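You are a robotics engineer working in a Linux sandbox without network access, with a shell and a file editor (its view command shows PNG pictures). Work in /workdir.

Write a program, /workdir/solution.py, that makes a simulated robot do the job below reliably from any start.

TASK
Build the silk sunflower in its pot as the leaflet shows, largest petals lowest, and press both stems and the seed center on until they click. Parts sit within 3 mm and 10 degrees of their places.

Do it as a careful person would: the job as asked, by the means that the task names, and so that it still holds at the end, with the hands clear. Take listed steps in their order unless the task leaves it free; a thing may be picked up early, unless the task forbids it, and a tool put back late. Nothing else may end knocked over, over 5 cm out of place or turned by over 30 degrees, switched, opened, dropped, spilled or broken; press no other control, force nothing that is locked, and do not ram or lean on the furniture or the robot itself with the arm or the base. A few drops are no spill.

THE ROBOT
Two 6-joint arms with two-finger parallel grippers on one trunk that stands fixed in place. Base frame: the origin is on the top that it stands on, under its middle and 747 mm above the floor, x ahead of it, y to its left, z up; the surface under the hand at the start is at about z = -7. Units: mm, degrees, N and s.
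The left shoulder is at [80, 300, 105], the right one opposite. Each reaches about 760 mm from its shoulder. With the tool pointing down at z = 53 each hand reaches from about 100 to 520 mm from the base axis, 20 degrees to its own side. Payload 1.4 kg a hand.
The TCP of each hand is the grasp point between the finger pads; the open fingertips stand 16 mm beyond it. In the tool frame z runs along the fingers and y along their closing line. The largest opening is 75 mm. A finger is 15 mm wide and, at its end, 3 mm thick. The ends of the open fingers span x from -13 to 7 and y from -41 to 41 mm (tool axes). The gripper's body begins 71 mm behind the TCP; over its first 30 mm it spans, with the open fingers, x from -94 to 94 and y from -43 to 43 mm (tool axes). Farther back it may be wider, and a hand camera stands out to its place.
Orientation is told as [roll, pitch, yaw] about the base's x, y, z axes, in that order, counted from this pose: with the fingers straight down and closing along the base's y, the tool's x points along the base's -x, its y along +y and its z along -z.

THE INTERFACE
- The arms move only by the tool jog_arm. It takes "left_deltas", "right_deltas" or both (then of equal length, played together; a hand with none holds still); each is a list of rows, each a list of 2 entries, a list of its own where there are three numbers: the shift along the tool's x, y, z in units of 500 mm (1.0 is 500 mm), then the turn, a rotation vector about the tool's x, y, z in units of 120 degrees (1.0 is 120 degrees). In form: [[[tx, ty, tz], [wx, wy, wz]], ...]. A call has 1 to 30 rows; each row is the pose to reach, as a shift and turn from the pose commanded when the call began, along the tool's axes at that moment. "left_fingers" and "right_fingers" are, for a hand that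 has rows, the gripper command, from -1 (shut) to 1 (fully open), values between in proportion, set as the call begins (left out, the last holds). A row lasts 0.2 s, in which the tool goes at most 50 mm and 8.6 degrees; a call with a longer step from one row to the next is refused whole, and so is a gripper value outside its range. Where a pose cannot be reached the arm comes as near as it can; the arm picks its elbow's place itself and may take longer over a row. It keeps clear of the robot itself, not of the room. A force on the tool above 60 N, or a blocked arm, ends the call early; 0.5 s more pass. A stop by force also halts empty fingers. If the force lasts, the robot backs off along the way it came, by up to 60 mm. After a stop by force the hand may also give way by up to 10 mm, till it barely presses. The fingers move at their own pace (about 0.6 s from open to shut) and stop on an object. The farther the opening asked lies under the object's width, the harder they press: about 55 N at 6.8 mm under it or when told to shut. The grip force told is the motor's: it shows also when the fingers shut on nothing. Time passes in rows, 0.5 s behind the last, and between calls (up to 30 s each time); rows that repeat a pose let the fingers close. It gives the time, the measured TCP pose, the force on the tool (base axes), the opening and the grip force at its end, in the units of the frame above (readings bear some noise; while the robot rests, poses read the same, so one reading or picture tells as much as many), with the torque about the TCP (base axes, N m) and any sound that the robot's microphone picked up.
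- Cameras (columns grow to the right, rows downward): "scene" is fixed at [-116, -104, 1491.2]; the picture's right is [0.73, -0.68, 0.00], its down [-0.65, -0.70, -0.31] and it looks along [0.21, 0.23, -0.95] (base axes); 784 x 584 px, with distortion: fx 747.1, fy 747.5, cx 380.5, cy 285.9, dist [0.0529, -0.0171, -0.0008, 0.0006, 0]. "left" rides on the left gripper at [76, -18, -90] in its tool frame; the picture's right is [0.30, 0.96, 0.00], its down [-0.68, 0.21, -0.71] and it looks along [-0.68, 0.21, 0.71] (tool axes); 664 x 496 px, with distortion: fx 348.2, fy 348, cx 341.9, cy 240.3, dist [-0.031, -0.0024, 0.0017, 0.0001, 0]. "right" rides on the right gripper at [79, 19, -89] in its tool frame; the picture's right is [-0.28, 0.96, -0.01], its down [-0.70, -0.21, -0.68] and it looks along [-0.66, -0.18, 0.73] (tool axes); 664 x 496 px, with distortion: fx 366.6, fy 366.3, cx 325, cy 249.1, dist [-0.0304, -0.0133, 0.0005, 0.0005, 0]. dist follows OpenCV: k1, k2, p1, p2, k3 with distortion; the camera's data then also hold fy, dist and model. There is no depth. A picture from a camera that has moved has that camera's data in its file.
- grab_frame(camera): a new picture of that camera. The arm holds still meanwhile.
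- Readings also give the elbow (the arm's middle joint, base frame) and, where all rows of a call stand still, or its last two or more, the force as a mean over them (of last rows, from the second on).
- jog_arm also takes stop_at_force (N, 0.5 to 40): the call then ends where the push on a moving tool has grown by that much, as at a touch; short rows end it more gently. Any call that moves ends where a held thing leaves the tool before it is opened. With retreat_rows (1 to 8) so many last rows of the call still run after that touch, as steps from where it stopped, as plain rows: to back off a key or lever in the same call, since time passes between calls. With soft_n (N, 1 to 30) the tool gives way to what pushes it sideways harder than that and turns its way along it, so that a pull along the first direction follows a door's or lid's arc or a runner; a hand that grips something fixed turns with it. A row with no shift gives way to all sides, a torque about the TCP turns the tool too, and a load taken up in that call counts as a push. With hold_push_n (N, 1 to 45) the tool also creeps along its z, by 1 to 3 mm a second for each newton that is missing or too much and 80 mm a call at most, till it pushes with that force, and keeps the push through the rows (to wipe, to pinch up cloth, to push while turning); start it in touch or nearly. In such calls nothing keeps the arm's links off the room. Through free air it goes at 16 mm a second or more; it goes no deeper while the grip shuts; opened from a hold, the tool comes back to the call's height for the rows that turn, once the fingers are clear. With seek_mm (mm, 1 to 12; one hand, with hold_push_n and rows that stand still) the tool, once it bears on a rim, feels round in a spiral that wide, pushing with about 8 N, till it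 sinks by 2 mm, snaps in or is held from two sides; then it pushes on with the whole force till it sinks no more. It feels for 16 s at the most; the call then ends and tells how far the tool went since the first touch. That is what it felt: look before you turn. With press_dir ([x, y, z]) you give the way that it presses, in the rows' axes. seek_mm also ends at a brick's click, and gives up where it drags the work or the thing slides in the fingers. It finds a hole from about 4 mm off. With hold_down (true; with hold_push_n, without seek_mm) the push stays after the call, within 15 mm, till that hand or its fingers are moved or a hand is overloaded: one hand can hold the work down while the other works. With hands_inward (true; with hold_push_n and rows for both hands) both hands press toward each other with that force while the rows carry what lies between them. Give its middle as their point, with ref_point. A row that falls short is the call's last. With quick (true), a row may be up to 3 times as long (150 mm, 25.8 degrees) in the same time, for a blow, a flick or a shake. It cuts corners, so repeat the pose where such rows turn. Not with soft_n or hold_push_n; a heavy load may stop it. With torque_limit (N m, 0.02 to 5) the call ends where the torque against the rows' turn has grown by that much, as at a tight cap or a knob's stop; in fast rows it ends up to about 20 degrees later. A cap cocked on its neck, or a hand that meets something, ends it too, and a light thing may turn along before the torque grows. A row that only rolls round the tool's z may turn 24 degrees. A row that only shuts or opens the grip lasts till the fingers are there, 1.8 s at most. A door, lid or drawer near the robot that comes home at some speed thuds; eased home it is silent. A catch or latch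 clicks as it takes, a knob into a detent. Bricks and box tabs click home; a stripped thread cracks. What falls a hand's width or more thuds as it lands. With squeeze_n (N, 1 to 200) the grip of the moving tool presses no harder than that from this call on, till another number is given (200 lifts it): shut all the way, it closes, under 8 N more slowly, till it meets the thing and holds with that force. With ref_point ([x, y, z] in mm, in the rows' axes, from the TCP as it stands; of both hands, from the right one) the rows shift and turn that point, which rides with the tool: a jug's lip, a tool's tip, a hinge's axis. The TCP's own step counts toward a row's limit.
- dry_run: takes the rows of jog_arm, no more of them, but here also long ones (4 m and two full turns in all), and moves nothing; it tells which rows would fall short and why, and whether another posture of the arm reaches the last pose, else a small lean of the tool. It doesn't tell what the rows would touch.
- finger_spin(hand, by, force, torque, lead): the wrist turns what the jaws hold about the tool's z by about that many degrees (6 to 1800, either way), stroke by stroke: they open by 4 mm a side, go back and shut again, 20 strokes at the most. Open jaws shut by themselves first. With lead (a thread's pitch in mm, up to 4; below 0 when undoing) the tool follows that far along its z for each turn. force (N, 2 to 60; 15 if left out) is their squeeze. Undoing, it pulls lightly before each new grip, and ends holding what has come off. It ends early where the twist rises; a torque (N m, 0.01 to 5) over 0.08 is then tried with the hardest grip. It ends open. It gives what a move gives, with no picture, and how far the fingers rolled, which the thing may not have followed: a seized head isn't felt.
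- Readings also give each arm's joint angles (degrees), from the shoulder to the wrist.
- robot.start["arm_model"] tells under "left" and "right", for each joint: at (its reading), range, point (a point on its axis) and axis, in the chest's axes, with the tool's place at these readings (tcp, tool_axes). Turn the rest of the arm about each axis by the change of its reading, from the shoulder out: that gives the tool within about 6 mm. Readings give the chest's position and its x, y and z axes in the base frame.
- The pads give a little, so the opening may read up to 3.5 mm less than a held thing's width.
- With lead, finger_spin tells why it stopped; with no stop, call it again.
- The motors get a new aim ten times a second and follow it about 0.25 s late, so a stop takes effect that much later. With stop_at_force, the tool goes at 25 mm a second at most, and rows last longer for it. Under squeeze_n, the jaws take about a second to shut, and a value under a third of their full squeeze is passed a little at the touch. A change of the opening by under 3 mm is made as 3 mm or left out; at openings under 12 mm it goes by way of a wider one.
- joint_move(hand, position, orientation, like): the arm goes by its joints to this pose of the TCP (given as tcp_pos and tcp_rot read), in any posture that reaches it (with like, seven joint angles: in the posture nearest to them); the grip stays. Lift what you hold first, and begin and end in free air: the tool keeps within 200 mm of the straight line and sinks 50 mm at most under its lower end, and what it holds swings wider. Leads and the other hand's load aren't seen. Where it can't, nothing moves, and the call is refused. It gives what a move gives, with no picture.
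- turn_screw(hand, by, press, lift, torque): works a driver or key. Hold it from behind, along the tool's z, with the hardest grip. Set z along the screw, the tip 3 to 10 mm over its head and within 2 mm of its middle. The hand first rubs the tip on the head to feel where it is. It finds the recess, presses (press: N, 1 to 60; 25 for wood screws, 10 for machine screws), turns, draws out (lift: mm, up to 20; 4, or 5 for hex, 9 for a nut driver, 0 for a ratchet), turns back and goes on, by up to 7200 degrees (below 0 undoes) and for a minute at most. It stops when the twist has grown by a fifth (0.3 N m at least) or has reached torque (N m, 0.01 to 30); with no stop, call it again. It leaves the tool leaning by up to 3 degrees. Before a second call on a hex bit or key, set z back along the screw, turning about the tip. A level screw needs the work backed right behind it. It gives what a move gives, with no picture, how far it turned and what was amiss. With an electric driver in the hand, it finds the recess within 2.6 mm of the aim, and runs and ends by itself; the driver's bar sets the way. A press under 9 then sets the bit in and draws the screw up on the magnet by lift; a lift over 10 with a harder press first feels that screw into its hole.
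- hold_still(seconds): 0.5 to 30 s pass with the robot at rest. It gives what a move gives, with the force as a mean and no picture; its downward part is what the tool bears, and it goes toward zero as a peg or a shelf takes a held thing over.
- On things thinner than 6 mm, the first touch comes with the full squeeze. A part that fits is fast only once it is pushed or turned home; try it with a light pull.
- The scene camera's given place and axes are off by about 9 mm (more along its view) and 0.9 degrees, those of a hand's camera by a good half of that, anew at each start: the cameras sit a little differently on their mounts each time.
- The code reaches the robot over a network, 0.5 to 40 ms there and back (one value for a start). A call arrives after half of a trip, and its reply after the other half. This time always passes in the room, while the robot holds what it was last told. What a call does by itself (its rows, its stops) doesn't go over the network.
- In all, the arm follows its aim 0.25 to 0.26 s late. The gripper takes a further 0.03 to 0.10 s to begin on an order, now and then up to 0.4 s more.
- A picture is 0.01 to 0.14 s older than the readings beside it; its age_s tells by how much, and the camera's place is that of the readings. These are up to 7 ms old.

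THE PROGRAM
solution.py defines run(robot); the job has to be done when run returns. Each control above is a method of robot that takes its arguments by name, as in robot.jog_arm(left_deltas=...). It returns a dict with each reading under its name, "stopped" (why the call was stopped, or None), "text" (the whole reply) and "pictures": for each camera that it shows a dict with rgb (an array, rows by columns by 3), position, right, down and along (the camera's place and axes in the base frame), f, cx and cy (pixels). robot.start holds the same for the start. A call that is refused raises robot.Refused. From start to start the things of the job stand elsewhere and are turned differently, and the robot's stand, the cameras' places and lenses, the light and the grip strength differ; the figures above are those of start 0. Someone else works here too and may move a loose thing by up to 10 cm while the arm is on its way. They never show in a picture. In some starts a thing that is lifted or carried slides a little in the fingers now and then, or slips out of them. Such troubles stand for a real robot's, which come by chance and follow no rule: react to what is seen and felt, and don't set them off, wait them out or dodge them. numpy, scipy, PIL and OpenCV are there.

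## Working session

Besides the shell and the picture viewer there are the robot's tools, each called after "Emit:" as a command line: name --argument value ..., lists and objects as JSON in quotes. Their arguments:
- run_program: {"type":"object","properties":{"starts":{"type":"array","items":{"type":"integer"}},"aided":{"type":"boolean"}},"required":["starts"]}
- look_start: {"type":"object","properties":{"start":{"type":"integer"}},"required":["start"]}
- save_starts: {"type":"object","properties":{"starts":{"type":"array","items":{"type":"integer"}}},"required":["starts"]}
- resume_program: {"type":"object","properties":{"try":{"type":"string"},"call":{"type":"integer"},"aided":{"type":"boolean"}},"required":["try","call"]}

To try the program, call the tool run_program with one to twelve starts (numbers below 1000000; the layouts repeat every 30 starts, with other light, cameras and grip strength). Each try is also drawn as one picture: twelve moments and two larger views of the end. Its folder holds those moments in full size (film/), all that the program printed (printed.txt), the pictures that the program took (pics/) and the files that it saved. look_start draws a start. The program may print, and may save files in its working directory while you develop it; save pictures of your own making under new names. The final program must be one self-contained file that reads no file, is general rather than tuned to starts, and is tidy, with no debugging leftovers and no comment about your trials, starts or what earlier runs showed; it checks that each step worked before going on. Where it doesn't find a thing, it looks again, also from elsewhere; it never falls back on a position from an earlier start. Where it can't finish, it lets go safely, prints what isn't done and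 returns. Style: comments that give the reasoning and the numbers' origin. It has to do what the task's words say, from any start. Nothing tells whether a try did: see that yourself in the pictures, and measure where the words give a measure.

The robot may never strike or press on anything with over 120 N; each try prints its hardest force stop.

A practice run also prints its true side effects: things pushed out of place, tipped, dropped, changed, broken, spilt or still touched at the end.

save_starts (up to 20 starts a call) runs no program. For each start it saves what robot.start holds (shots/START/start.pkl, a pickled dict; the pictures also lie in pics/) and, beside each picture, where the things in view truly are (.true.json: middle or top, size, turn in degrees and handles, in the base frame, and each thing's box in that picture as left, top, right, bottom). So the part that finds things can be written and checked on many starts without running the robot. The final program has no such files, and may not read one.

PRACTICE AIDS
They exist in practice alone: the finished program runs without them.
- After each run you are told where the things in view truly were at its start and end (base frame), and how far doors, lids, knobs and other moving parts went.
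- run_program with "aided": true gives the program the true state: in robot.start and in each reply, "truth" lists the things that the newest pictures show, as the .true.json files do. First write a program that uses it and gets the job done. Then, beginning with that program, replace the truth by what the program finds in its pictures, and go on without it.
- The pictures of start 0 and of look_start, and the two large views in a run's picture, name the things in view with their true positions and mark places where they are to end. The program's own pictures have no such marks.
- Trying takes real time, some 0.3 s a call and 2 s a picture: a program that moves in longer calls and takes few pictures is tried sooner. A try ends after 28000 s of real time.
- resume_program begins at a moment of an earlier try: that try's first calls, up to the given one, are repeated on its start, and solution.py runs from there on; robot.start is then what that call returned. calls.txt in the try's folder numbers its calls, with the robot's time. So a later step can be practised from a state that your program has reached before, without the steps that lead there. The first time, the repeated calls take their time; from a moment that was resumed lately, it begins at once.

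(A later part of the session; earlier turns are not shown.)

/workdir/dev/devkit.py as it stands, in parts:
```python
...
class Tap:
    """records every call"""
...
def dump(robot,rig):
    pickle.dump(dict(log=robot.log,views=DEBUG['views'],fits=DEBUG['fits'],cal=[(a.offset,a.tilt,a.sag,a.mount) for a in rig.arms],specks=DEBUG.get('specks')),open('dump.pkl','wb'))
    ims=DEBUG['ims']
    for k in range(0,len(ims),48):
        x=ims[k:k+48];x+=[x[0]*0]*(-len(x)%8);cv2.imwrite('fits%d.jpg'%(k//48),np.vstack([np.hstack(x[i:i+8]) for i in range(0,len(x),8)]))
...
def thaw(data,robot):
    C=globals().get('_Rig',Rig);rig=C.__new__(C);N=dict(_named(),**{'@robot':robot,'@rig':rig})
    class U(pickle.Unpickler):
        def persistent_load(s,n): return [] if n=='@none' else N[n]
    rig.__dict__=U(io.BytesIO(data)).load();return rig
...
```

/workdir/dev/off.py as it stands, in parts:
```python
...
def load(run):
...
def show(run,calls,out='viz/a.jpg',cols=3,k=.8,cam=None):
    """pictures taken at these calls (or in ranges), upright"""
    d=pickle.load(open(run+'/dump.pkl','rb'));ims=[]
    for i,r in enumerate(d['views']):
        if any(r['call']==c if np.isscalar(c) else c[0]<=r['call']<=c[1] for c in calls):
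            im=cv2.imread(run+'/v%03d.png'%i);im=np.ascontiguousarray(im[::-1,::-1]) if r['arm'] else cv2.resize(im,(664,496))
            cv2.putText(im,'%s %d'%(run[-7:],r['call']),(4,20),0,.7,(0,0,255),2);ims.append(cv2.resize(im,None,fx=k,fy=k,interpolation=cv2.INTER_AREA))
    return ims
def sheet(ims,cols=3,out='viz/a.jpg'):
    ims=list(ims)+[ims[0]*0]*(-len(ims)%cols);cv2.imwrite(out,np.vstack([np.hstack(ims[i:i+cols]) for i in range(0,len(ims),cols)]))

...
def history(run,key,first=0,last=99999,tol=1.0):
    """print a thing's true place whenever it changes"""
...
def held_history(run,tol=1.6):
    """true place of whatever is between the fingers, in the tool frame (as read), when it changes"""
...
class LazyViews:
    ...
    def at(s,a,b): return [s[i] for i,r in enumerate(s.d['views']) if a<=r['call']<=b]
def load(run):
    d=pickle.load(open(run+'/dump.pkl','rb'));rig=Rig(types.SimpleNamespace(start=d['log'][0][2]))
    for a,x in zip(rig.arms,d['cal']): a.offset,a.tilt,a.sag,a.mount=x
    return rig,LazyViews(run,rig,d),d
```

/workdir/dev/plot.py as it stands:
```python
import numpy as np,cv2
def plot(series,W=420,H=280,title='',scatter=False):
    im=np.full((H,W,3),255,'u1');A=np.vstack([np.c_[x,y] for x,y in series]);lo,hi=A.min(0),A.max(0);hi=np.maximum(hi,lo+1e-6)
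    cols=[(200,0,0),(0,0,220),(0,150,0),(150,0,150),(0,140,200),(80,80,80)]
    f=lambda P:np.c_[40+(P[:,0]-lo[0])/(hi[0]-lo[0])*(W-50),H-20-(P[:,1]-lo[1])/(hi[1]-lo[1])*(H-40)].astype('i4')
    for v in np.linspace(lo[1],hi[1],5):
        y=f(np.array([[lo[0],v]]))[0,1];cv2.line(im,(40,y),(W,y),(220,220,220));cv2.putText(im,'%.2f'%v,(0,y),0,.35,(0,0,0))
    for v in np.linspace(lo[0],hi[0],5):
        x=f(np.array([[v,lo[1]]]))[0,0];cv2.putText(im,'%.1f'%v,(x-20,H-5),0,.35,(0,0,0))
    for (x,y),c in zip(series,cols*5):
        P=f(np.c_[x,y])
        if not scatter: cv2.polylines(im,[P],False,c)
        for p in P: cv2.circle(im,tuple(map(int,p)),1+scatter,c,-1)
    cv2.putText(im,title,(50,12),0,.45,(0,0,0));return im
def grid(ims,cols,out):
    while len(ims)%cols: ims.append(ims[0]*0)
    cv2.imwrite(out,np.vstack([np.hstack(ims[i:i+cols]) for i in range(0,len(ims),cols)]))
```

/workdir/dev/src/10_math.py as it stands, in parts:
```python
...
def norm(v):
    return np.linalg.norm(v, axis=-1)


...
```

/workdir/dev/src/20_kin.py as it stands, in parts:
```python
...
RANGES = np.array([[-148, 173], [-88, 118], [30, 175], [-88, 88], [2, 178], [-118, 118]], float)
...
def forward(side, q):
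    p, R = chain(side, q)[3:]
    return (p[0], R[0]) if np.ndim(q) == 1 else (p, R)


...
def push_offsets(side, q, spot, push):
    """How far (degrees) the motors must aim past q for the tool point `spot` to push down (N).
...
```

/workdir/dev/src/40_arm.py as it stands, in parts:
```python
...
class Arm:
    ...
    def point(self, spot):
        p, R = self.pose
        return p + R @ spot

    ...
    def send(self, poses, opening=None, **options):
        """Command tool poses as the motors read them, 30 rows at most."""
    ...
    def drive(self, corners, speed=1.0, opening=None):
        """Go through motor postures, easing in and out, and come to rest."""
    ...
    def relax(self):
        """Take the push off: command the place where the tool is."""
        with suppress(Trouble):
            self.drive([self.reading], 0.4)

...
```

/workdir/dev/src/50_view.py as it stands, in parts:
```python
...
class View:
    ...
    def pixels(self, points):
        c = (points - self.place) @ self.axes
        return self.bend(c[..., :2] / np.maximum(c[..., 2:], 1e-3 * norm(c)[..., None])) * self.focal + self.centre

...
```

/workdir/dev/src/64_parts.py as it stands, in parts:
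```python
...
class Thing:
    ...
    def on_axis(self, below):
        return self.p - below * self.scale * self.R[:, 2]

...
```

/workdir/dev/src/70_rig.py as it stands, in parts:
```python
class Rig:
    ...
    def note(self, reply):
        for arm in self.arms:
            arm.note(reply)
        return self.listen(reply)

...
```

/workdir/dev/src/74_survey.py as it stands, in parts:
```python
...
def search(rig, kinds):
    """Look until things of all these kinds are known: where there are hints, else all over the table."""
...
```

```bash
cd /workdir && awk '/^@433/,/^@457/' runs/031_start36/notes.txt | cut -c1-150; awk '/^@457/,/blocked/' runs/031_start36/notes.txt | cut -c1-150; cat > /tmp/a.py <<'E'
exec(open('/workdir/dev/off.py').read())
run='runs/031_start36'
history(run,'planter',tol=3)
d=pickle.load(open(run+'/dump.pkl','rb'))
for k in (1241,1242,1243,1244,1245): print(k,{a:b for a,b in d['log'][k][1].items() if 'deltas' not in a},len(d['log'][k][1].get('right_deltas',[])),[l for l in d['log'][k][2]['text'].split('\n') if not l.startswith(('left','chest','t:'))])
sheet(show(run,[(433,470)],k=.6),3)
E
python3 /tmp/a.py | cut -c1-700
```

```text
@433
      fit#82 [437] shares [0.89] moved [-0.12 -2.61 -0.64] turn [-0.4  0.3 -0. ] scale 1.037
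      fit#83 [439] shares [0.91 0.94] moved [-0.24  1.47 -0.42] turn [-0.6  0.3  0. ] scale 1.037
      fit#84 [441] shares [0.98] moved [-0.96  1.48 -0.94] turn [-0.   0.2 -0. ] scale 1.037
      fit#85 [443] shares [0.98 0.94] moved [ 1.02 -0.8  -1.09] turn [ 0.  -0.1  0. ] scale 1.037
leaf right score 1.1 lean -24 yaw 343
      fit#86 [445] shares [0.92] moved [-0.8   0.03  0.09] turn [-0.  0.  0.] scale 1.037
      fit#87 [457] shares [0.73] moved [ 0.1   0.54 -0.08] turn [ 0.2 -0.2  0. ] scale 1.043
      fit#88 [457] shares [0.71] moved [ 0.17  0.52 -0.09] turn [ 0.5 -0.8  0. ] scale 1.042
@457
@457
      fit#89 [460] shares [0.89 0.95 0.96] moved [ 0.12  0.34 -0.2 ] turn [-0.4  0.1  0. ] scale 1.037
      fit#90 [463] shares [0.59] moved [-0.28 -0.05  0.01] turn [-0.   0.1 -0. ] scale 1.049
      fit#91 [463] shares [0.63] moved [-0.27  0.03  0.08] turn [ 1.   2.2 -0. ] scale 1.047
      fit#92 [463] shares [0.63] moved [-0.27  0.03  0.08] turn [ 1.   2.2 -0. ] scale 1.047
      fit#93 [463] shares [0.42] moved [ 0.92 -4.57  1.5 ] turn [-5.1 -1.3 -0. ] scale 1.036
      fit#94 [463] shares [0.72] moved [ 0.69 -0.42  0.39] turn [-0.   7.3  0. ] scale 1.029
      fit#95 [463] shares [0.45] moved [ 2.32 -2.93  1.44] turn [ 0.2  1.3 -0. ] scale 1.037
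      fit#96 [463] shares [0.78] moved [ 1.68 -1.26  0.61] turn [-3.7  2.6 -0. ] scale 1.033
The leaf has slid in the fingers.
      fit#97 [466] shares [0.74] moved [-0.2  -0.16  0.02] turn [ 0.  -0.1  0. ] scale 1.028
      fit#98 [466] shares [0.74] moved [-0.19 -0.18  0.02] turn [-0.  -0.2 -0. ] scale 1.028
   blocked (0, 0) [-1.1  0.7  1.5] 488
0 weighted cream [168.0, 143.0, 27.0] [105.0, 105.0, 70.0] 92.0 [-8.0, 61.0]
665 weighted cream [164.0, 146.0, 27.0] [105.0, 105.0, 70.0] 92.0 [-8.0, 61.0]
835 weighted cream [160.0, 147.0, 27.0] [105.0, 105.0, 70.0] 93.0 [-8.0, 61.0]
1244 weighted cream [153.0, 121.0, 56.0] [105.0, 105.0, 70.0] 92.0 [17.0, 95.0]
1245 weighted cream [154.0, 111.0, 27.0] [105.0, 105.0, 70.0] 89.0 [-8.0, 61.0]
1250 weighted cream [163.0, 101.0, 27.0] [105.0, 105.0, 70.0] 91.0 [-8.0, 61.0]
1262 weighted cream [153.0, 99.0, 34.0] [105.0, 105.0, 70.0] 91.0 [-13.0, 81.0]
1264 weighted cream [152.0, 98.0, 27.0] [105.0, 105.0, 70.0] 89.0 [-8.0, 61.0]
1268 weighted cream [150.0, 96.0, 27.0] [105.0, 105.0, 70.0] 84.0 [-8.0, 61.0]
1270 weighted cream [146.0, 102.0, 27.0] [105.0, 105.0, 70.0] 85.0 [-9.0, 62.0]
1272 weighted cream [144.0, 106.0, 27.0] [105.0, 105.0, 70.0] 87.0 [-8.0, 61.0]
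1276 weighted cream [96.0, 93.0, 27.0] [105.0, 105.0, 70.0] 88.0 [-8.0, 61.0]
1278 weighted cream [94.0, 142.0, 30.0] [105.0, 105.0, 70.0] 98.0 [-10.0, 71.0]
1280 weighted cream [114.0, 149.0, 27.0] [105.0, 105.0, 70.0] 115.0 [-8.0, 61.0]
1294 weighted cream [121.0, 155.0, 33.0] [105.0, 105.0, 70.0] 123.0 [-12.0, 78.0]
1296 weighted cream [120.0, 156.0, 27.0] [105.0, 105.0, 70.0] 131.0 [-8.0, 61.0]
1298 weighted cream [105.0, 147.0, 35.0] [105.0, 105.0, 70.0] 125.0 [-14.0, 84.0]
1300 weighted cream [111.0, 148.0, 27.0] [105.0, 105.0, 70.0] 123.0 [-8.0, 61.0]
1241 {} 15 ['right_tcp_pos: [151.1, 147.9, 185.4]', 'right_tcp_rot: [-0.2, -38.4, 109.8]', 'right_force: [0.6, -3.4, 2.8]', 'right_ft_torque: [-0.02, 0.13, -0.02]', 'right_gripper_width: 6.6', 'right_grasp_force: 60.1', 'right_joint angles: [73.4, 20.6, 0.0, 71.0, 55.7, 68.6, -29.9]', 'right_elbow: [92.1, -192.0, 352.1]', "right joints allow a turn about the tool's z of: [150.0, -90.0]"]
1242 {'right_fingers': np.float64(-0.3687703819872905)} 7 ['right_tcp_pos: [152.4, 147.7, 186.1]', 'right_tcp_rot: [-0.2, -38.5, 109.5]', 'right_force: [1.1, 1.1, -0.1]', 'right_mean force: [0.11, 0.54, 0.5]', 'right_ft_torque: [-0.01, -0.01, -0.02]', 'right_gripper_width: 23.8', 'right_grasp_force: 0.0', 'right_joint angles: [73.3, 20.5, 0.0, 71.0, 55.7, 68.6, -29.8]', 'right_elbow: [92.1, -192.0, 352.1]', "right hand out of reach, approached as far as the arm can: row 1 (row 1: the arm can't take that pose from this posture; short by 0.0 mm and 3.0 degrees)", "right joints allow a turn about the tool's z of: [150.0, -90.0]"]
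1243 {'right_fingers': -1.0} 7 ['right_tcp_pos: [152.5, 147.7, 186.1]', 'right_tcp_rot: [-0.2, -38.6, 109.5]', 'right_force: [0.7, -0.8, 1.6]', 'right_mean force: [0.44, -0.22, 1.63]', 'right_ft_torque: [-0.19, 0.25, 0.02]', 'right_gripper_width: 6.6', 'right_grasp_force: 59.5', 'right_joint angles: [73.2, 20.5, 0.0, 71.0, 55.6, 68.6, -29.8]', 'right_elbow: [92.1, -192.0, 352.1]', "right joints allow a turn about the tool's z of: [150.0, -90.0]"]
1244 {} 9 ['right_tcp_pos: [150.2, 130.9, 216.2]', 'right_tcp_rot: [2.4, -34.7, 107.1]', 'right_force: [-0.1, -0.8, -9.7]', 'right_ft_torque: [0.08, 0.06, 0.06]', 'right_gripper_width: 6.6', 'right_grasp_force: 60.0', 'right_joint angles: [73.2, 23.4, 0.0, 58.2, 69.7, 69.4, -29.3]', 'right_elbow: [96.0, -180.1, 346.9]', "right joints allow a turn about the tool's z of: [150.0, -90.0]"]
1245 {} 12 ['right_tcp_pos: [137.2, 120.8, 310.5]', 'right_tcp_rot: [-9.6, -52.3, 110.1]', 'right_force: [0.3, 1.0, 0.6]', 'right_ft_torque: [0.0, -0.01, -0.03]', 'right_gripper_width: 0.0', 'right_grasp_force: 45.6', 'right_joint angles: [74.6, 6.6, 0.0, 67.3, 55.6, 71.5, -22.0]', 'right_elbow: [73.0, -251.0, 367.0]', "right joints allow a turn about the tool's z of: [140.0, -90.0]", 'stopped in row 5 (right hand): the held thing left the tool; the commanded pose is now the measured one']
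```

View /workdir/viz/a.jpg

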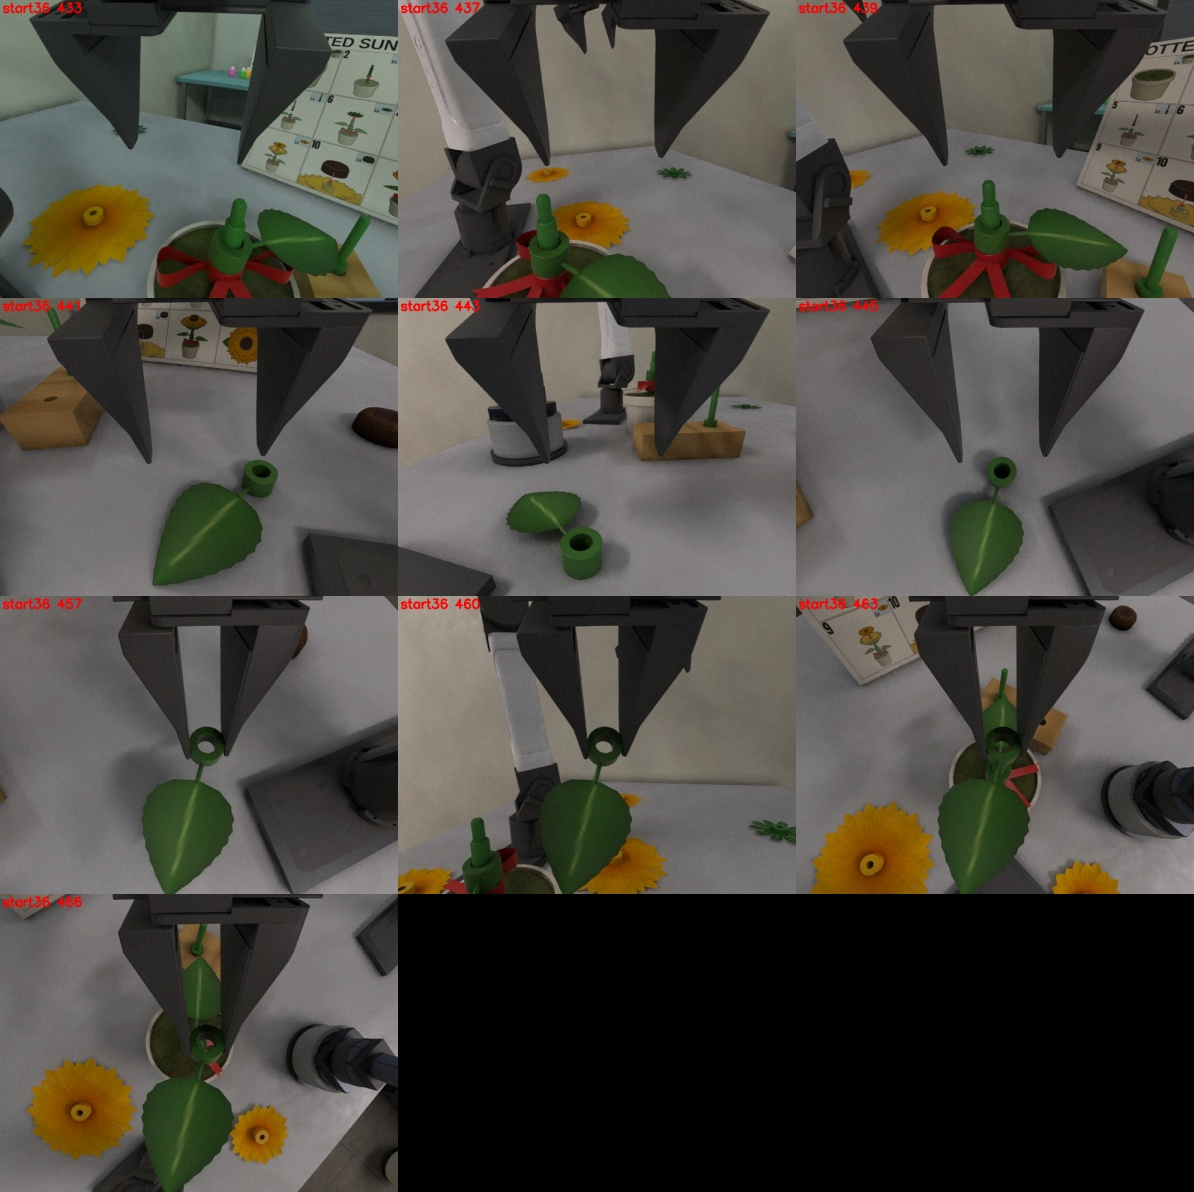

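```bash
cd /workdir && grep -h "out of reach\|stopped in" runs/0{28,29,30,31}*/notes.txt | grep -v Trouble | sed -e 's/approached as far as the arm can//; s/; the commanded pose is now the measured one//' | cut -c1-200 | sort -k2 | awk '{k=$0; sub(/^ *\[[0-9]+\] /,"",k); c[k]++} END{for(k in c) print c[k],k}' | sort -k2 | head -50; grep -v "fit#\|spot v" runs/031_start50/notes.txt | awk '/^seed center/,0' | grep -v "^   press [0-9]\.\|^   press [12]"| cut -c1-220 | head -70
```

```text
1 ["left hand out of reach, : row 1 (row 1: the arm would meet the robot's body; short by 4.0 mm and 0.0 degrees)"]
1 ["left hand out of reach, : row 2 (row 2: the arm would meet the robot's body; short by 8.0 mm and 4.0 degrees)"]
1 ["right hand out of reach, : row 1 (row 1: the arm can't take that pose from this posture; short by 0.0 mm and 3.0 degrees)"]
9 ["right hand out of reach, : row 1 (row 1: the arm can't take that pose from this posture; short by 0.0 mm and 4.0 degrees)"]
1 ["right hand out of reach, : row 1 (row 1: the arm would meet the robot's body; short by 4.0 mm and 0.0 degrees)"]
1 ["right hand out of reach, : row 27 (row 27: the arm would meet the robot's body; short by 6.0 mm and 1.0 degrees)"]
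1 ["right hand out of reach, : row 3 (row 3: the arm would meet the robot's body; short by 4.0 mm and 1.0 degrees)"]
1 ['left hand out of reach, : row 1 (row 1: the arm would meet the other arm; short by 23.0 mm and 2.0 degrees)']
3 ['left hand out of reach, : row 1 (row 1: the arm would meet the other arm; short by 6.0 mm and 1.0 degrees)']
1 ['left hand out of reach, : row 1 (row 1: the arm would meet the other arm; short by 7.0 mm and 0.0 degrees)']
2 ['left hand out of reach, : row 1 (row 1: the arm would meet the other arm; short by 7.0 mm and 2.0 degrees)']
1 ['left hand out of reach, : row 1 (row 1: the arm would meet the other arm; short by 8.0 mm and 1.0 degrees)']
1 ['left hand out of reach, : row 18 (row 18: the arm would meet the other arm; short by 19.0 mm and 2.0 degrees)']
1 ['left hand out of reach, : row 2 (row 2: the arm would meet the other arm; short by 5.0 mm and 1.0 degrees)']
1 ['right hand out of reach, : row 12 (row 12: joint 4 at its end (1 is at the shoulder); short by 6.0 mm and 5.0 degrees)', 'heard: snap']
1 ['right hand out of reach, : row 12 (row 12: joint 4 at its end (1 is at the shoulder); short by 9.0 mm and 2.0 degrees)']
1 ['right hand out of reach, : row 5 (row 5: the arm is stretched; short by 8.0 mm and 1.0 degrees)']
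1 ['stopped in row 1 (left hand): the force on the tool passed its limit at 65 N (the readings are from after the stop)']
1 ['stopped in row 1 (left hand): the held thing left the tool']
1 ['stopped in row 20 (left hand): the held thing left the tool']
1 ['stopped in row 30 (left hand): the held thing left the tool']
3 ['stopped in row 5 (left hand): the arm was blocked']
1 ['stopped in row 5 (left hand): the held thing left the tool']
11 ['stopped in row 5 (right hand): the arm was blocked']
1 ['stopped in row 5 (right hand): the held thing left the tool']
1 ['stopped in row 6 (right hand): the held thing left the tool']
1 ['stopped in row 7 (left hand): the held thing left the tool']
seed center right score 0.5 lean 45 yaw 80
@810
   entered (0, 0) [ 0.2 -0.  -6.3] 836
   down [-0.   0.8  1. ] [1.6 2.2 6.3] clicks 0 865
   press 31.0 [-1.2 -3.1 28.9] 0
   press 34.0 [-1.3 -4.6 31.3] 0
   [877] ['stopped in row 5 (right hand): the arm was blocked; the commanded pose is now the measured one']
   [879] ["right hand out of reach, approached as far as the arm can: row 1 (row 1: the arm can't take that pose from this posture; short by 0.0 mm and 4.0 degrees)"]
Trouble: the right arm fell short (out of reach) 879
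@880
   entered (0, 0) [ 0.9  0.3 -5. ] 897
   down [0.3 1.1 0.8] [-1.6 -3.  -3.4] clicks 0 912
   press 31.0 [-0.1 -5.3 26.4] 0
   press 34.0 [ 0.  -5.  30.3] 0
   [924] ['stopped in row 5 (right hand): the arm was blocked; the commanded pose is now the measured one']
   [926] ["right hand out of reach, approached as far as the arm can: row 1 (row 1: the arm can't take that pose from this posture; short by 0.0 mm and 4.0 degrees)"]
Trouble: the right arm fell short (out of reach) 926
@927
   entered (0, 0) [ 0.5  1.9 -5.4] 950
   down [1.  2.2 1.7] [2.8 8.2 2.9] clicks 0 956
   press 31.0 [-1.5 -4.  25.9] 0
   [967] ['stopped in row 5 (right hand): the arm was blocked; the commanded pose is now the measured one']
   [969] ["right hand out of reach, approached as far as the arm can: row 1 (row 1: the arm can't take that pose from this posture; short by 0.0 mm and 4.0 degrees)"]
Trouble: the right arm fell short (out of reach) 969
@970
@983
seed center right score 0.5 lean 45 yaw 80
@1005
   entered (0, 0) [-0.3 -0.3 -4.4] 1017
   down [-0.1  0.9  0.4] [ 1.5  3.6 10.4] clicks 0 1055
   press 31.0 [ 0.9 -2.2 29.3] 0
   [1066] ['stopped in row 5 (right hand): the arm was blocked; the commanded pose is now the measured one']
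   [1068] ["right hand out of reach, approached as far as the arm can: row 1 (row 1: the arm can't take that pose from this posture; short by 0.0 mm and 4.0 degrees)"]
Trouble: the right arm fell short (out of reach) 1068
@1069
   entered (0, 0) [ 0.9  0.3 -4.8] 1085
   down [0.8 1.5 1.8] [2.9 6.7 4.2] clicks 0 1097
   press 31.0 [-1.7 -3.4 27.5] 0
   [1108] ['stopped in row 5 (right hand): the arm was blocked; the commanded pose is now the measured one']
   [1110] ["right hand out of reach, approached as far as the arm can: row 1 (row 1: the arm can't take that pose from this posture; short by 0.0 mm and 4.0 degrees)"]
Trouble: the right arm fell short (out of reach) 1110
@1111
   entered (0, 0) [ 0.1  0.9 -4.5] 1139
   down [-0.2  1.8  8.2] [0.7 3.7 8.2] clicks 0 1150
Trouble: the seed center did not slide onto its peg 1157
@1158
@1175
seed center right score 0.5 lean 45 yaw 80
@1197
   entered (0, 0) [-0.4  0.  -4.4] 1214
   down [0.4 0.9 1. ] [0.8 0.7 7.7] clicks 0 1247
   press 31.0 [-0.6 -3.  28.9] 0
   [1258] ['stopped in row 5 (right hand): the arm was blocked; the commanded pose is now the measured one']
   [1260] ["right hand out of reach, approached as far as the arm can: row 1 (row 1: the arm can't take that pose from this posture; short by 0.0 mm and 4.0 degrees)"]
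Trouble: the right arm fell short (out of reach) 1260
@1261
   entered (0, 0) [-0.3  0.3 -4.7] 1279
   down [0.1 1.8 7.7] [ 0.8 -0.4  5.8] clicks 0 1292
Trouble: the seed center did not slide onto its peg 1299
@1300
   entered (0, 0) [-0.3  0.4 -4.6] 1330
   down [0.4 1.9 0.6] [-0.8 -0.2  1.5] clicks 0 1346
   [1356] ['stopped in row 5 (right hand): the arm was blocked; the commanded pose is now the measured one']
   [1358] ["right hand out of reach, approached as far as the arm can: row 1 (row 1: the arm can't take that pose from this posture; short by 0.0 mm and 4.0 degrees)"]
Trouble: the right arm fell short (out of reach) 1358
@1359
@1377
seed center right score 0.3 lean 45 yaw 90
@1400
   entered (0, 0) [-0.2  0.5 -6.8] 1418
```

```bash
cd /workdir && cat dev/build.sh && cat > dev/x1.py <<'E'

def run(robot):
    np.set_printoptions(suppress=True,precision=1,linewidth=200)
    robot=Tap(robot)
    rig=thaw(pickle.load(open('/workdir/runs/031_start50/snaps.pkl','rb'))[810],robot)
    rig.note(robot.start);arm=rig.arms[1];arm.command=forward(arm.side,arm.reading);rig.clicks=0
    end=arm.held.on_axis(arm.held.kind.length)
    def aim(push): return np.clip(arm.reading + push_offsets(arm.side, arm.q, end, push), RANGES[:, 0] + 0.3, RANGES[:, 1] - 0.3)
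    for push in (6,12,18,24,28):
        arm.drive([aim(push)],.5);print(push,arm.force,arm.point(end),rig.clicks)
    for push in (36,40,44,48):
        a,b=aim(28),aim(push);k=int((push-28)/3.5)+1
        s=np.r_[np.linspace(0,1,k+1)[1:],1,1,1,np.linspace(1,0,k+1)[1:]]
        try: arm.send(list(zip(*forward(arm.side,a+s[:,None]*(b-a)))))
        except Trouble as t: print(t);break
        print(push,len(s),arm.force,arm.point(end),rig.clicks)
        if rig.clicks and push>=44: break
    arm.relax();print(arm.force)
E
dev/build.sh dev/x1.py
```

```text
#!/bin/bash
cd /workdir; cat dev/devkit.py dev/src/[1-8]*.py $1 > solution.py
```

Emit:
resume_program --try "031_start50" --call 877 --aided true

```text
start 50: the program crashed; ended at 1124 s after 5 calls; force stops 0; side effects: sf center is still touched; picture: runs/033_start50/film.png
truly, at the start (base frame, mm): weighted cream planter middle [184.0, 193.0, 27.0], turned -13.0 degrees; red bow collar middle [363.0, -260.0, 1.0], turned -18.0 degrees; silk leaf middle [128.0, -36.0, 1.0], turned -76.0 degrees; silk leaf middle [356.0, -47.0, 1.0], turned 135.0 degrees; green calyx middle [649.0, 456.0, -3.0], turned 94.0 degrees; large petal ring middle [222.0, 338.0, -2.0], turned -102.0 degrees; middle petal ring middle [481.0, 517.0, -1.0], turned -163.0 degrees; small petal ring middle [445.0, 268.0, -2.0], turned 44.0 degrees; long lower stem middle [308.0, 141.0, 47.0], turned -84.0 degrees; thick upper stem middle [363.0, 102.0, 44.0], turned 46.0 degrees; brown seed center middle [155.0, 66.0, 3.0], turned -59.0 degrees; stem block middle [336.0, 122.0, 10.0], turned -126.0 degrees; leaflet middle [569.0, -63.0, 130.0], turned -81.0 degrees
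truly, at the end (base frame, mm): weighted cream planter middle [184.0, 196.0, 27.0], turned -13.0 degrees; silk leaf middle [176.0, 157.0, 104.0], turned -101.0 degrees; silk leaf middle [181.0, 237.0, 90.0], turned 94.0 degrees; green calyx middle [184.0, 197.0, 153.0], turned 33.0 degrees; large petal ring middle [184.0, 198.0, 150.0], turned -80.0 degrees; middle petal ring middle [184.0, 198.0, 164.0], turned 141.0 degrees; small petal ring middle [184.0, 197.0, 184.0], turned 5.0 degrees; brown seed center middle [184.0, 198.0, 203.0], turned -39.0 degrees; stem block middle [335.0, 122.0, 10.0], turned -126.0 degrees
6 [ 0.3 -1.8  7.8] [175.2 196.1 192.5] 0
12 [ 0.5 -0.6 14.7] [174.9 193.5 189.6] 0
18 [ 1.5  1.3 20.9] [174.5 191.9 185.6] 0
24 [-1.6 -0.8 23.4] [174.4 191.6 179.1] 0
   [5] ['stopped in row 5 (right hand): the arm was blocked; the commanded pose is now the measured one']
Traceback (most recent call last):
  File "solution.py", line 2380, in run
    arm.drive([aim(push)],.5);print(push,arm.force,arm.point(end),rig.clicks)
    ~~~~~~~~~^^^^^^^^^^^^^^^^
  File "solution.py", line 573, in drive
    self.send(poses[first:first + 30], opening if first == 0 else None)
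    ~~~~~~~~~^^^^^^^^^^^^^^^^^^^^^^^^^^^^^^^^^^^^^^^^^^^^^^^^^^^^^^^^^^
  File "solution.py", line 555, in send
    raise Trouble("the %s arm fell short (%s)" % (self.name, reply["stopped"] or "out of reach"))
<run_path>.Trouble: the right arm fell short (stopped in row 5 (right hand): the arm was blocked; the commanded pose is now the measured one)
```

```bash
cd /workdir && sed -i 's/for push in (6,12,18,24,28):/for push in (6,12,18,22):/; s/for push in (36,40,44,48):/for push in (30,35,40,44,48):/; s/a,b=aim(28),aim(push);k=int((push-28)\/3.5)+1/a,b=aim(22),aim(push);k=int((push-22)\/3.5)+1/' dev/x1.py && dev/build.sh dev/x1.py
```

```text
(no output)
```

Emit:
resume_program --try "031_start50" --call 877 --aided true

```text
start 50: the program ran to its end; ended at 1130 s after 8 calls; force stops 0; side effects: sf center is still touched; picture: runs/034_start50/film.png
truly, at the start (base frame, mm): weighted cream planter middle [184.0, 193.0, 27.0], turned -13.0 degrees; red bow collar middle [363.0, -260.0, 1.0], turned -18.0 degrees; silk leaf middle [128.0, -36.0, 1.0], turned -76.0 degrees; silk leaf middle [356.0, -47.0, 1.0], turned 135.0 degrees; green calyx middle [649.0, 456.0, -3.0], turned 94.0 degrees; large petal ring middle [222.0, 338.0, -2.0], turned -102.0 degrees; middle petal ring middle [481.0, 517.0, -1.0], turned -163.0 degrees; small petal ring middle [445.0, 268.0, -2.0], turned 44.0 degrees; long lower stem middle [308.0, 141.0, 47.0], turned -84.0 degrees; thick upper stem middle [363.0, 102.0, 44.0], turned 46.0 degrees; brown seed center middle [155.0, 66.0, 3.0], turned -59.0 degrees; stem block middle [336.0, 122.0, 10.0], turned -126.0 degrees; leaflet middle [569.0, -63.0, 130.0], turned -81.0 degrees
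truly, at the end (base frame, mm): weighted cream planter middle [185.0, 199.0, 27.0], turned -12.0 degrees; silk leaf middle [176.0, 159.0, 103.0], turned -101.0 degrees; silk leaf middle [181.0, 239.0, 90.0], turned 94.0 degrees; large petal ring middle [184.0, 198.0, 150.0], turned -81.0 degrees; middle petal ring middle [184.0, 199.0, 164.0], turned 140.0 degrees; small petal ring middle [184.0, 199.0, 184.0], turned 4.0 degrees; brown seed center middle [184.0, 198.0, 201.0], turned -40.0 degrees; stem block middle [335.0, 122.0, 10.0], turned -126.0 degrees
6 [ 0.3 -1.8  7.8] [175.2 196.1 192.5] 0
12 [ 1.   0.4 15.8] [174.7 193.6 189.6] 0
18 [ 1.   0.1 20. ] [174.5 192.  185.5] 0
22 [ 0.3 -0.1 22.6] [174.6 191.8 179.4] 0
30 9 [ 0.1 -1.2 21.9] [174.6 192.1 178.1] 1
35 11 [-1.5 -5.2 21.8] [175.3 192.6 177.7] 1
   [7] ['stopped in row 9 (right hand): the arm was blocked; the commanded pose is now the measured one']
the right arm fell short (stopped in row 9 (right hand): the arm was blocked; the commanded pose is now the measured one)
[-0.2 -1.7  1.4]
```

```bash
cd /workdir && cat > dev/x1.py <<'E'

def run(robot):
    np.set_printoptions(suppress=True,precision=1,linewidth=200)
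    robot=Tap(robot)
    rig=thaw(pickle.load(open('/workdir/runs/031_start50/snaps.pkl','rb'))[810],robot)
    rig.note(robot.start);arm=rig.arms[1];arm.command=forward(arm.side,arm.reading);rig.clicks=0
    end=arm.held.on_axis(arm.held.kind.length)
    def aim(push): return np.clip(arm.reading + push_offsets(arm.side, arm.q, end, push), RANGES[:, 0] + 0.3, RANGES[:, 1] - 0.3)
    for push,rate,hold in ((40,3.5,1),(46,3.5,1),(46,4.5,1),(50,4.5,0),(40,2,0)):
        if arm.force[2]<10:
            for p in (6,12,18): arm.drive([aim(p)],.5)
        a,b=aim(18),aim(push);k=int((push-18)/rate)+1
        s=np.r_[np.linspace(0,1,k+1)[1:],[1]*hold,np.linspace(1,0,k+1)[1:]]
        print(push,k,len(s),arm.force,'step',norm(np.diff(forward(arm.side,a+s[:,None]*(b-a))[0],axis=0)).max())
        try: arm.send(list(zip(*forward(arm.side,a+s[:,None]*(b-a)))))
        except Trouble as t: pass
        print('  ',arm.force,arm.point(end),rig.clicks,[t['centre'] for t in robot.log[-1][2].get('truth',[]) if 'planter' in t['name']])
    arm.relax();print(arm.force)
E
dev/build.sh dev/x1.py
```

```text
(no output)
```

Emit:
resume_program --try "031_start50" --call 877 --aided true

```text
start 50: the program ran to its end; ended at 1150 s after 18 calls; force stops 0; side effects: sf center is still touched; picture: runs/035_start50/film.png
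truly, at the start (base frame, mm): weighted cream planter middle [184.0, 193.0, 27.0], turned -13.0 degrees; red bow collar middle [363.0, -260.0, 1.0], turned -18.0 degrees; silk leaf middle [128.0, -36.0, 1.0], turned -76.0 degrees; silk leaf middle [356.0, -47.0, 1.0], turned 135.0 degrees; green calyx middle [649.0, 456.0, -3.0], turned 94.0 degrees; large petal ring middle [222.0, 338.0, -2.0], turned -102.0 degrees; middle petal ring middle [481.0, 517.0, -1.0], turned -163.0 degrees; small petal ring middle [445.0, 268.0, -2.0], turned 44.0 degrees; long lower stem middle [308.0, 141.0, 47.0], turned -84.0 degrees; thick upper stem middle [363.0, 102.0, 44.0], turned 46.0 degrees; brown seed center middle [155.0, 66.0, 3.0], turned -59.0 degrees; stem block middle [336.0, 122.0, 10.0], turned -126.0 degrees; leaflet middle [569.0, -63.0, 130.0], turned -81.0 degrees
truly, at the end (base frame, mm): weighted cream planter middle [184.0, 206.0, 27.0], turned -12.0 degrees; silk leaf middle [175.0, 167.0, 103.0], turned -101.0 degrees; silk leaf middle [181.0, 247.0, 90.0], turned 94.0 degrees; large petal ring middle [183.0, 207.0, 150.0], turned -82.0 degrees; middle petal ring middle [183.0, 207.0, 164.0], turned 139.0 degrees; small petal ring middle [184.0, 206.0, 184.0], turned 2.0 degrees; brown seed center middle [183.0, 206.0, 201.0], turned -41.0 degrees; stem block middle [335.0, 122.0, 10.0], turned -126.0 degrees
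40 7 15 [ 1.4  1.1 20.7] step 17.007971432692415
   [-2.2 -2.3 17. ] [175.2 191.9 183.3] 1 [[185.0, 196.0, 27.0]]
46 9 19 [-2.2 -2.3 17. ] step 17.070725562699405
   [5] ['stopped in row 10 (right hand): the arm was blocked; the commanded pose is now the measured one']
   [ 2.1 -1.1  8.9] [175.6 199.7 192.5] 1 [[184.0, 198.0, 27.0]]
46 7 15 [ 1.2  2.5 21.7] step 22.85791288889454
   [9] ['stopped in row 8 (right hand): the arm was blocked; the commanded pose is now the measured one']
   [ 1.2 -0.7  5. ] [175.4 201.7 191.9] 1 [[184.0, 201.0, 27.0]]
50 8 16 [ 1.6  2.7 21.6] step 23.588781066535525
   [13] ['stopped in row 8 (right hand): the arm was blocked; the commanded pose is now the measured one']
   [-0.4 -1.5  3.6] [174.6 204.1 191.1] 1 [[184.0, 203.0, 27.0]]
40 12 24 [ 0.5 -0.1 19. ] step 11.270078305931047
   [17] ['stopped in row 13 (right hand): the arm was blocked; the commanded pose is now the measured one']
   [ 0.4 -1.1  3.4] [174.5 208.1 191.8] 1 [[184.0, 206.0, 27.0]]
[-0.  -0.8  1.7]
```

```bash
cd /workdir && cat > /tmp/a.py <<'E'
exec(open('/workdir/dev/off.py').read())
for run in sorted(glob.glob('runs/02[0-9]*')+glob.glob('runs/03[01]*')):
    if not os.path.exists(run+'/dump.pkl'): continue
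    L=pickle.load(open(run+'/dump.pkl','rb'))['log']
    for k,(name,kw,rep,tag) in enumerate(L):
        if 'left the tool' in (rep.get('stopped') or ''):
            h='left' if 'left hand' in rep['stopped'] else 'right'
            j=max(i for i in range(k) if L[i][1].get(h+'_fingers',1)==-1 and 'squeeze_n' in L[i][1])
            p=np.array(L[j][2][h+'_tcp_pos']);T=[x[2]['truth'] for x in L[:j] if x[2].get('truth')][-1]
            t=min(T,key=lambda t:norm((t['centre']-p)[:2]))
            after=[[u for u in x[2].get('truth',[]) if u['name']==t['name']] for x in L[k+1:k+60]];after=[a for a in after if a]
            print(run[5:],k,t['name'],'calls since grip',k-j,'t %.0f'%(rep['t']-L[j][2]['t']),'from',p.round(),'at',rep[h+'_tcp_pos'],'->',[(u['centre'],u['tilt']) for u in after[min(2,len(after)-1)]] if after else None)
E
python3 /tmp/a.py; grep -c "has slid" runs/0{29,30,31}*/notes.txt | grep -v ":0" | tr '\n' ' '
```

```text
021_start2 707 large petal ring calls since grip 3 t 5 from [345. 255.  16.] at [362.4, 243.7, 112.6] -> [([359.0, 253.0, 9.0], 3)]
025_start2 581 green calyx calls since grip 10 t 23 from [597. 419.  13.] at [229.0, 59.0, 300.0] -> [([100.0, -112.0, 5.0], 11)]
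028_start20 318 silk leaf calls since grip 1 t 3 from [378. -80.  19.] at [377.6, -78.0, 43.2] -> [([128.0, -36.0, 1.0], 0), ([358.0, -42.0, 1.0], 0)]
030_start1 207 red bow collar calls since grip 1 t 2 from [333.  64.  22.] at [332.8, 63.3, 53.6] -> [([319.0, 38.0, -1.0], 0)]
030_start2 829 middle petal ring calls since grip 26 t 27 from [ 37. 127.  21.] at [225.3, 41.7, 235.4] -> [([227.0, 43.0, 197.0], 58)]
030_start20 581 green calyx calls since grip 6 t 16 from [644. 458.  17.] at [189.0, 196.1, 259.0] -> [([391.0, 179.0, -2.0], 177)]
031_start29 760 green calyx calls since grip 197 t 179 from [574. 230.   7.] at [343.6, 47.6, 190.5] -> [([346.0, 15.0, 31.0], 1)]
031_start36 1245 thick upper stem calls since grip 83 t 81 from [243.  56.  63.] at [137.2, 120.8, 310.5] -> [([154.0, 111.0, 164.0], 0)]
031_start56 641 green calyx calls since grip 7 t 13 from [562.  27.  12.] at [129.4, -99.2, 238.7] -> [([100.0, -187.0, 52.0], 165)]
runs/029_start13/notes.txt:1 runs/030_start1/notes.txt:2 runs/030_start16/notes.txt:2 runs/030_start17/notes.txt:2 runs/030_start2/notes.txt:1 runs/030_start20/notes.txt:1 runs/030_start21/notes.txt:3 runs/031_start22/notes.txt:1 runs/031_start24/notes.txt:2 runs/031_start29/notes.txt:2 runs/031_start33/notes.txt:1 runs/031_start36/notes.txt:1 runs/031_start40/notes.txt:2 runs/031_start50/notes.txt:2 runs/031_start56/notes.txt:2 
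```

```bash
cd /workdir && cat > /tmp/a.py <<'E'
exec(open('/workdir/dev/off.py').read())
for run in sorted(glob.glob('runs/029*')+glob.glob('runs/03[01]*')):
    old=None;n=0
    for k,t,x,R,w,f in held_history(run):
        if old is None or old[0]!=t['name'] or k-old[3]>4: old=[t['name'],x,k,k,w,t['tilt']];n=0;continue
        d=R@(x-old[1]);
        if norm(d)>2.6 and not any(s in t['name'] for s in('ring','planter')) and k-old[2]<14 and n<2 and not('calyx' in t['name'] and k-old[2]<2 and norm(d)<6): print(run[5:],k,'+%d'%(k-old[2]),t['name'][:14],d.round(0),'w',old[4],w,'F',f,'tilt',old[5],t['tilt']);n+=1
        old[1],old[3],old[4],old[5]=x,k,w,t['tilt']
E
python3 /tmp/a.py | awk '{c[$4 $5]++; if (c[$4 $5]<12) print}' | head -70
```

```text
029_start12 341 +5 red bow collar [0. 3. 0.] w 21.1 21.1 F 26.1 tilt 0 0
029_start12 421 +5 silk leaf [ 3. -3.  1.] w 21.8 21.8 F 26.7 tilt 21 17
029_start12 423 +7 silk leaf [-3.  3. -1.] w 21.8 21.8 F 26.4 tilt 17 2
029_start12 493 +3 silk leaf [ 5. -1.  2.] w 21.3 21.3 F 26.7 tilt 1 26
029_start12 495 +5 silk leaf [-3. -1.  0.] w 21.3 21.3 F 26.2 tilt 26 11
029_start12 637 +3 green calyx [1. 3. 1.] w 21.8 21.8 F 28.5 tilt 1 3
029_start12 639 +5 green calyx [-1.  3. -0.] w 21.8 21.8 F 28.0 tilt 3 0
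029_start12 924 +3 brown seed cen [ 5. -2.  0.] w 48.8 48.8 F 54.4 tilt 1 17
029_start12 928 +7 brown seed cen [ 3. -1.  0.] w 48.8 48.8 F 54.0 tilt 18 1
029_start13 151 +13 long lower ste [-1.  7.  0.] w 10.4 10.4 F 51.9 tilt 0 19
029_start13 215 +3 red bow collar [-1. 11.  2.] w 20.9 20.9 F 30.7 tilt 0 10
029_start13 218 +6 red bow collar [ 7. -6.  1.] w 20.9 20.9 F 31.2 tilt 10 9
029_start13 292 +5 silk leaf [ 1. -5. -1.] w 21.0 21.0 F 30.6 tilt 12 29
029_start13 294 +7 silk leaf [ 4. -0.  2.] w 21.0 21.0 F 30.4 tilt 29 1
029_start13 365 +3 silk leaf [ 2. 11.  0.] w 21.8 21.8 F 31.0 tilt 1 3
029_start13 367 +5 silk leaf [ 4. 11.  0.] w 21.8 21.8 F 31.0 tilt 3 8
029_start13 552 +3 green calyx [ 1.  5. -0.] w 22.4 21.8 F 28.3 tilt 1 19
029_start13 554 +5 green calyx [ 6. -7.  1.] w 21.8 21.8 F 28.2 tilt 19 11
029_start13 839 +3 brown seed cen [ 14. -11.  -4.] w 47.0 47.0 F 50.9 tilt 1 19
029_start13 841 +5 brown seed cen [-1.  3.  2.] w 47.0 47.0 F 51.7 tilt 19 12
029_start20 270 +3 red bow collar [ 7. -6. -0.] w 21.2 21.2 F 25.6 tilt 1 5
029_start20 273 +6 red bow collar [ 1.  4. -1.] w 21.2 21.2 F 26.2 tilt 5 6
029_start20 355 +3 silk leaf [6. 6. 2.] w 22.0 21.6 F 30.6 tilt 1 12
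029_start20 358 +6 silk leaf [ 2. -6. -0.] w 21.6 21.6 F 30.8 tilt 11 25
029_start20 531 +3 silk leaf [2. 6. 1.] w 21.2 21.2 F 26.2 tilt 1 4
029_start20 701 +3 green calyx [-1.  5. -3.] w 22.7 22.7 F 27.0 tilt 1 18
029_start20 704 +6 green calyx [1. 5. 0.] w 22.7 22.7 F 27.4 tilt 23 21
029_start24 243 +3 red bow collar [-5. 12. -2.] w 21.8 21.8 F 26.7 tilt 1 2
029_start24 245 +5 red bow collar [ 3. -8. -1.] w 21.8 21.8 F 26.2 tilt 2 1
029_start24 574 +3 green calyx [-8.  7. -3.] w 22.8 22.8 F 28.4 tilt 1 9
029_start24 577 +6 green calyx [ 3. -8.  0.] w 22.8 22.8 F 28.3 tilt 10 8
029_start24 873 +3 brown seed cen [-11.  17.  -4.] w 50.4 50.4 F 56.4 tilt 1 16
029_start24 875 +5 brown seed cen [ 4. -1.  2.] w 50.4 50.4 F 56.4 tilt 16 1
029_start26 217 +3 red bow collar [ 4. -3.  1.] w 21.6 21.6 F 28.3 tilt 1 5
029_start26 516 +3 green calyx [-8. -7.  1.] w 22.3 22.3 F 28.4 tilt 1 4
029_start26 797 +3 brown seed cen [8. 0. 2.] w 47.9 47.9 F 56.7 tilt 1 12
029_start27 223 +3 brown seed cen [ 0. -7.  0.] w 47.3 47.3 F 60.0 tilt 1 1
029_start27 262 +3 red bow collar [-5. -1.  1.] w 20.5 20.5 F 28.1 tilt 1 12
029_start27 265 +6 red bow collar [ 3. -2. -0.] w 20.5 20.5 F 28.2 tilt 6 15
029_start27 581 +3 green calyx [ 4.  3. -3.] w 22.1 22.1 F 29.5 tilt 1 10
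029_start27 582 +4 green calyx [3. 1. 3.] w 22.1 22.1 F 30.0 tilt 10 3
029_start27 870 +3 brown seed cen [ 4.  3. -1.] w 47.2 47.2 F 60.0 tilt 1 25
029_start3 210 +3 brown seed cen [-6. 16. -2.] w 47.5 47.5 F 60.3 tilt 1 0
029_start3 249 +3 red bow collar [-9. 14. -1.] w 20.6 20.6 F 28.3 tilt 1 6
029_start3 1219 +3 brown seed cen [-10.  -0.   1.] w 47.7 47.7 F 60.2 tilt 1 8
030_start2 575 +13 thick upper st [ 5.  7. -2.] w 6.8 6.8 F 50.0 tilt 1 21
030_start20 198 +13 long lower ste [ 1. -6. -0.] w 10.4 10.4 F 52.8 tilt 0 2
031_start40 484 +13 thick upper st [-5. -1.  1.] w 6.2 6.2 F 54.8 tilt 0 22
```

```bash
cd /workdir && cat > /tmp/a.py <<'E'
exec(open('/workdir/dev/off.py').read())
ims=[]
for run in sorted(glob.glob('runs/029*')+glob.glob('runs/03[01]*')):
    N=open(run+'/notes.txt').read().split('\n');ev=[]
    for i,l in enumerate(N):
        if 'has slid' in l: ev.append((int(re.search(r'\[(\d+)\]',N[i-1]).group(1)),l[4:9]))
    if not ev: continue
    rig,V,d=load(run)
    for c,name in ev:
        vs=[v for v in V.at(c-40,c) if v.arm];b=vs[-1];a=[v for v in vs[:-1] if v.arm is b.arm and abs(v.width-b.width)<3][-1:] or [b]
        pair=[]
        for v in (a[0],b):
            px=v.pixels(v.tool[0]+v.tool[1]@[0,0,12]);M=np.array([[-1.1,0,80+1.1*px[0]],[0,-1.1,80+1.1*px[1]]]);im=cv2.warpAffine(np.ascontiguousarray(v.rgb[...,::-1]),M,(160,160));im=(255*(im/255.)**.7).astype('u1')
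            cv2.putText(im,'%s %d'%(run[6:].replace('start',''),v.call),(2,10),0,.4,(0,0,255));pair.append(im)
        ims.append(np.hstack(pair))
print(len(ims));sheet(ims,4)
E
python3 /tmp/a.py
```

```text
25
```

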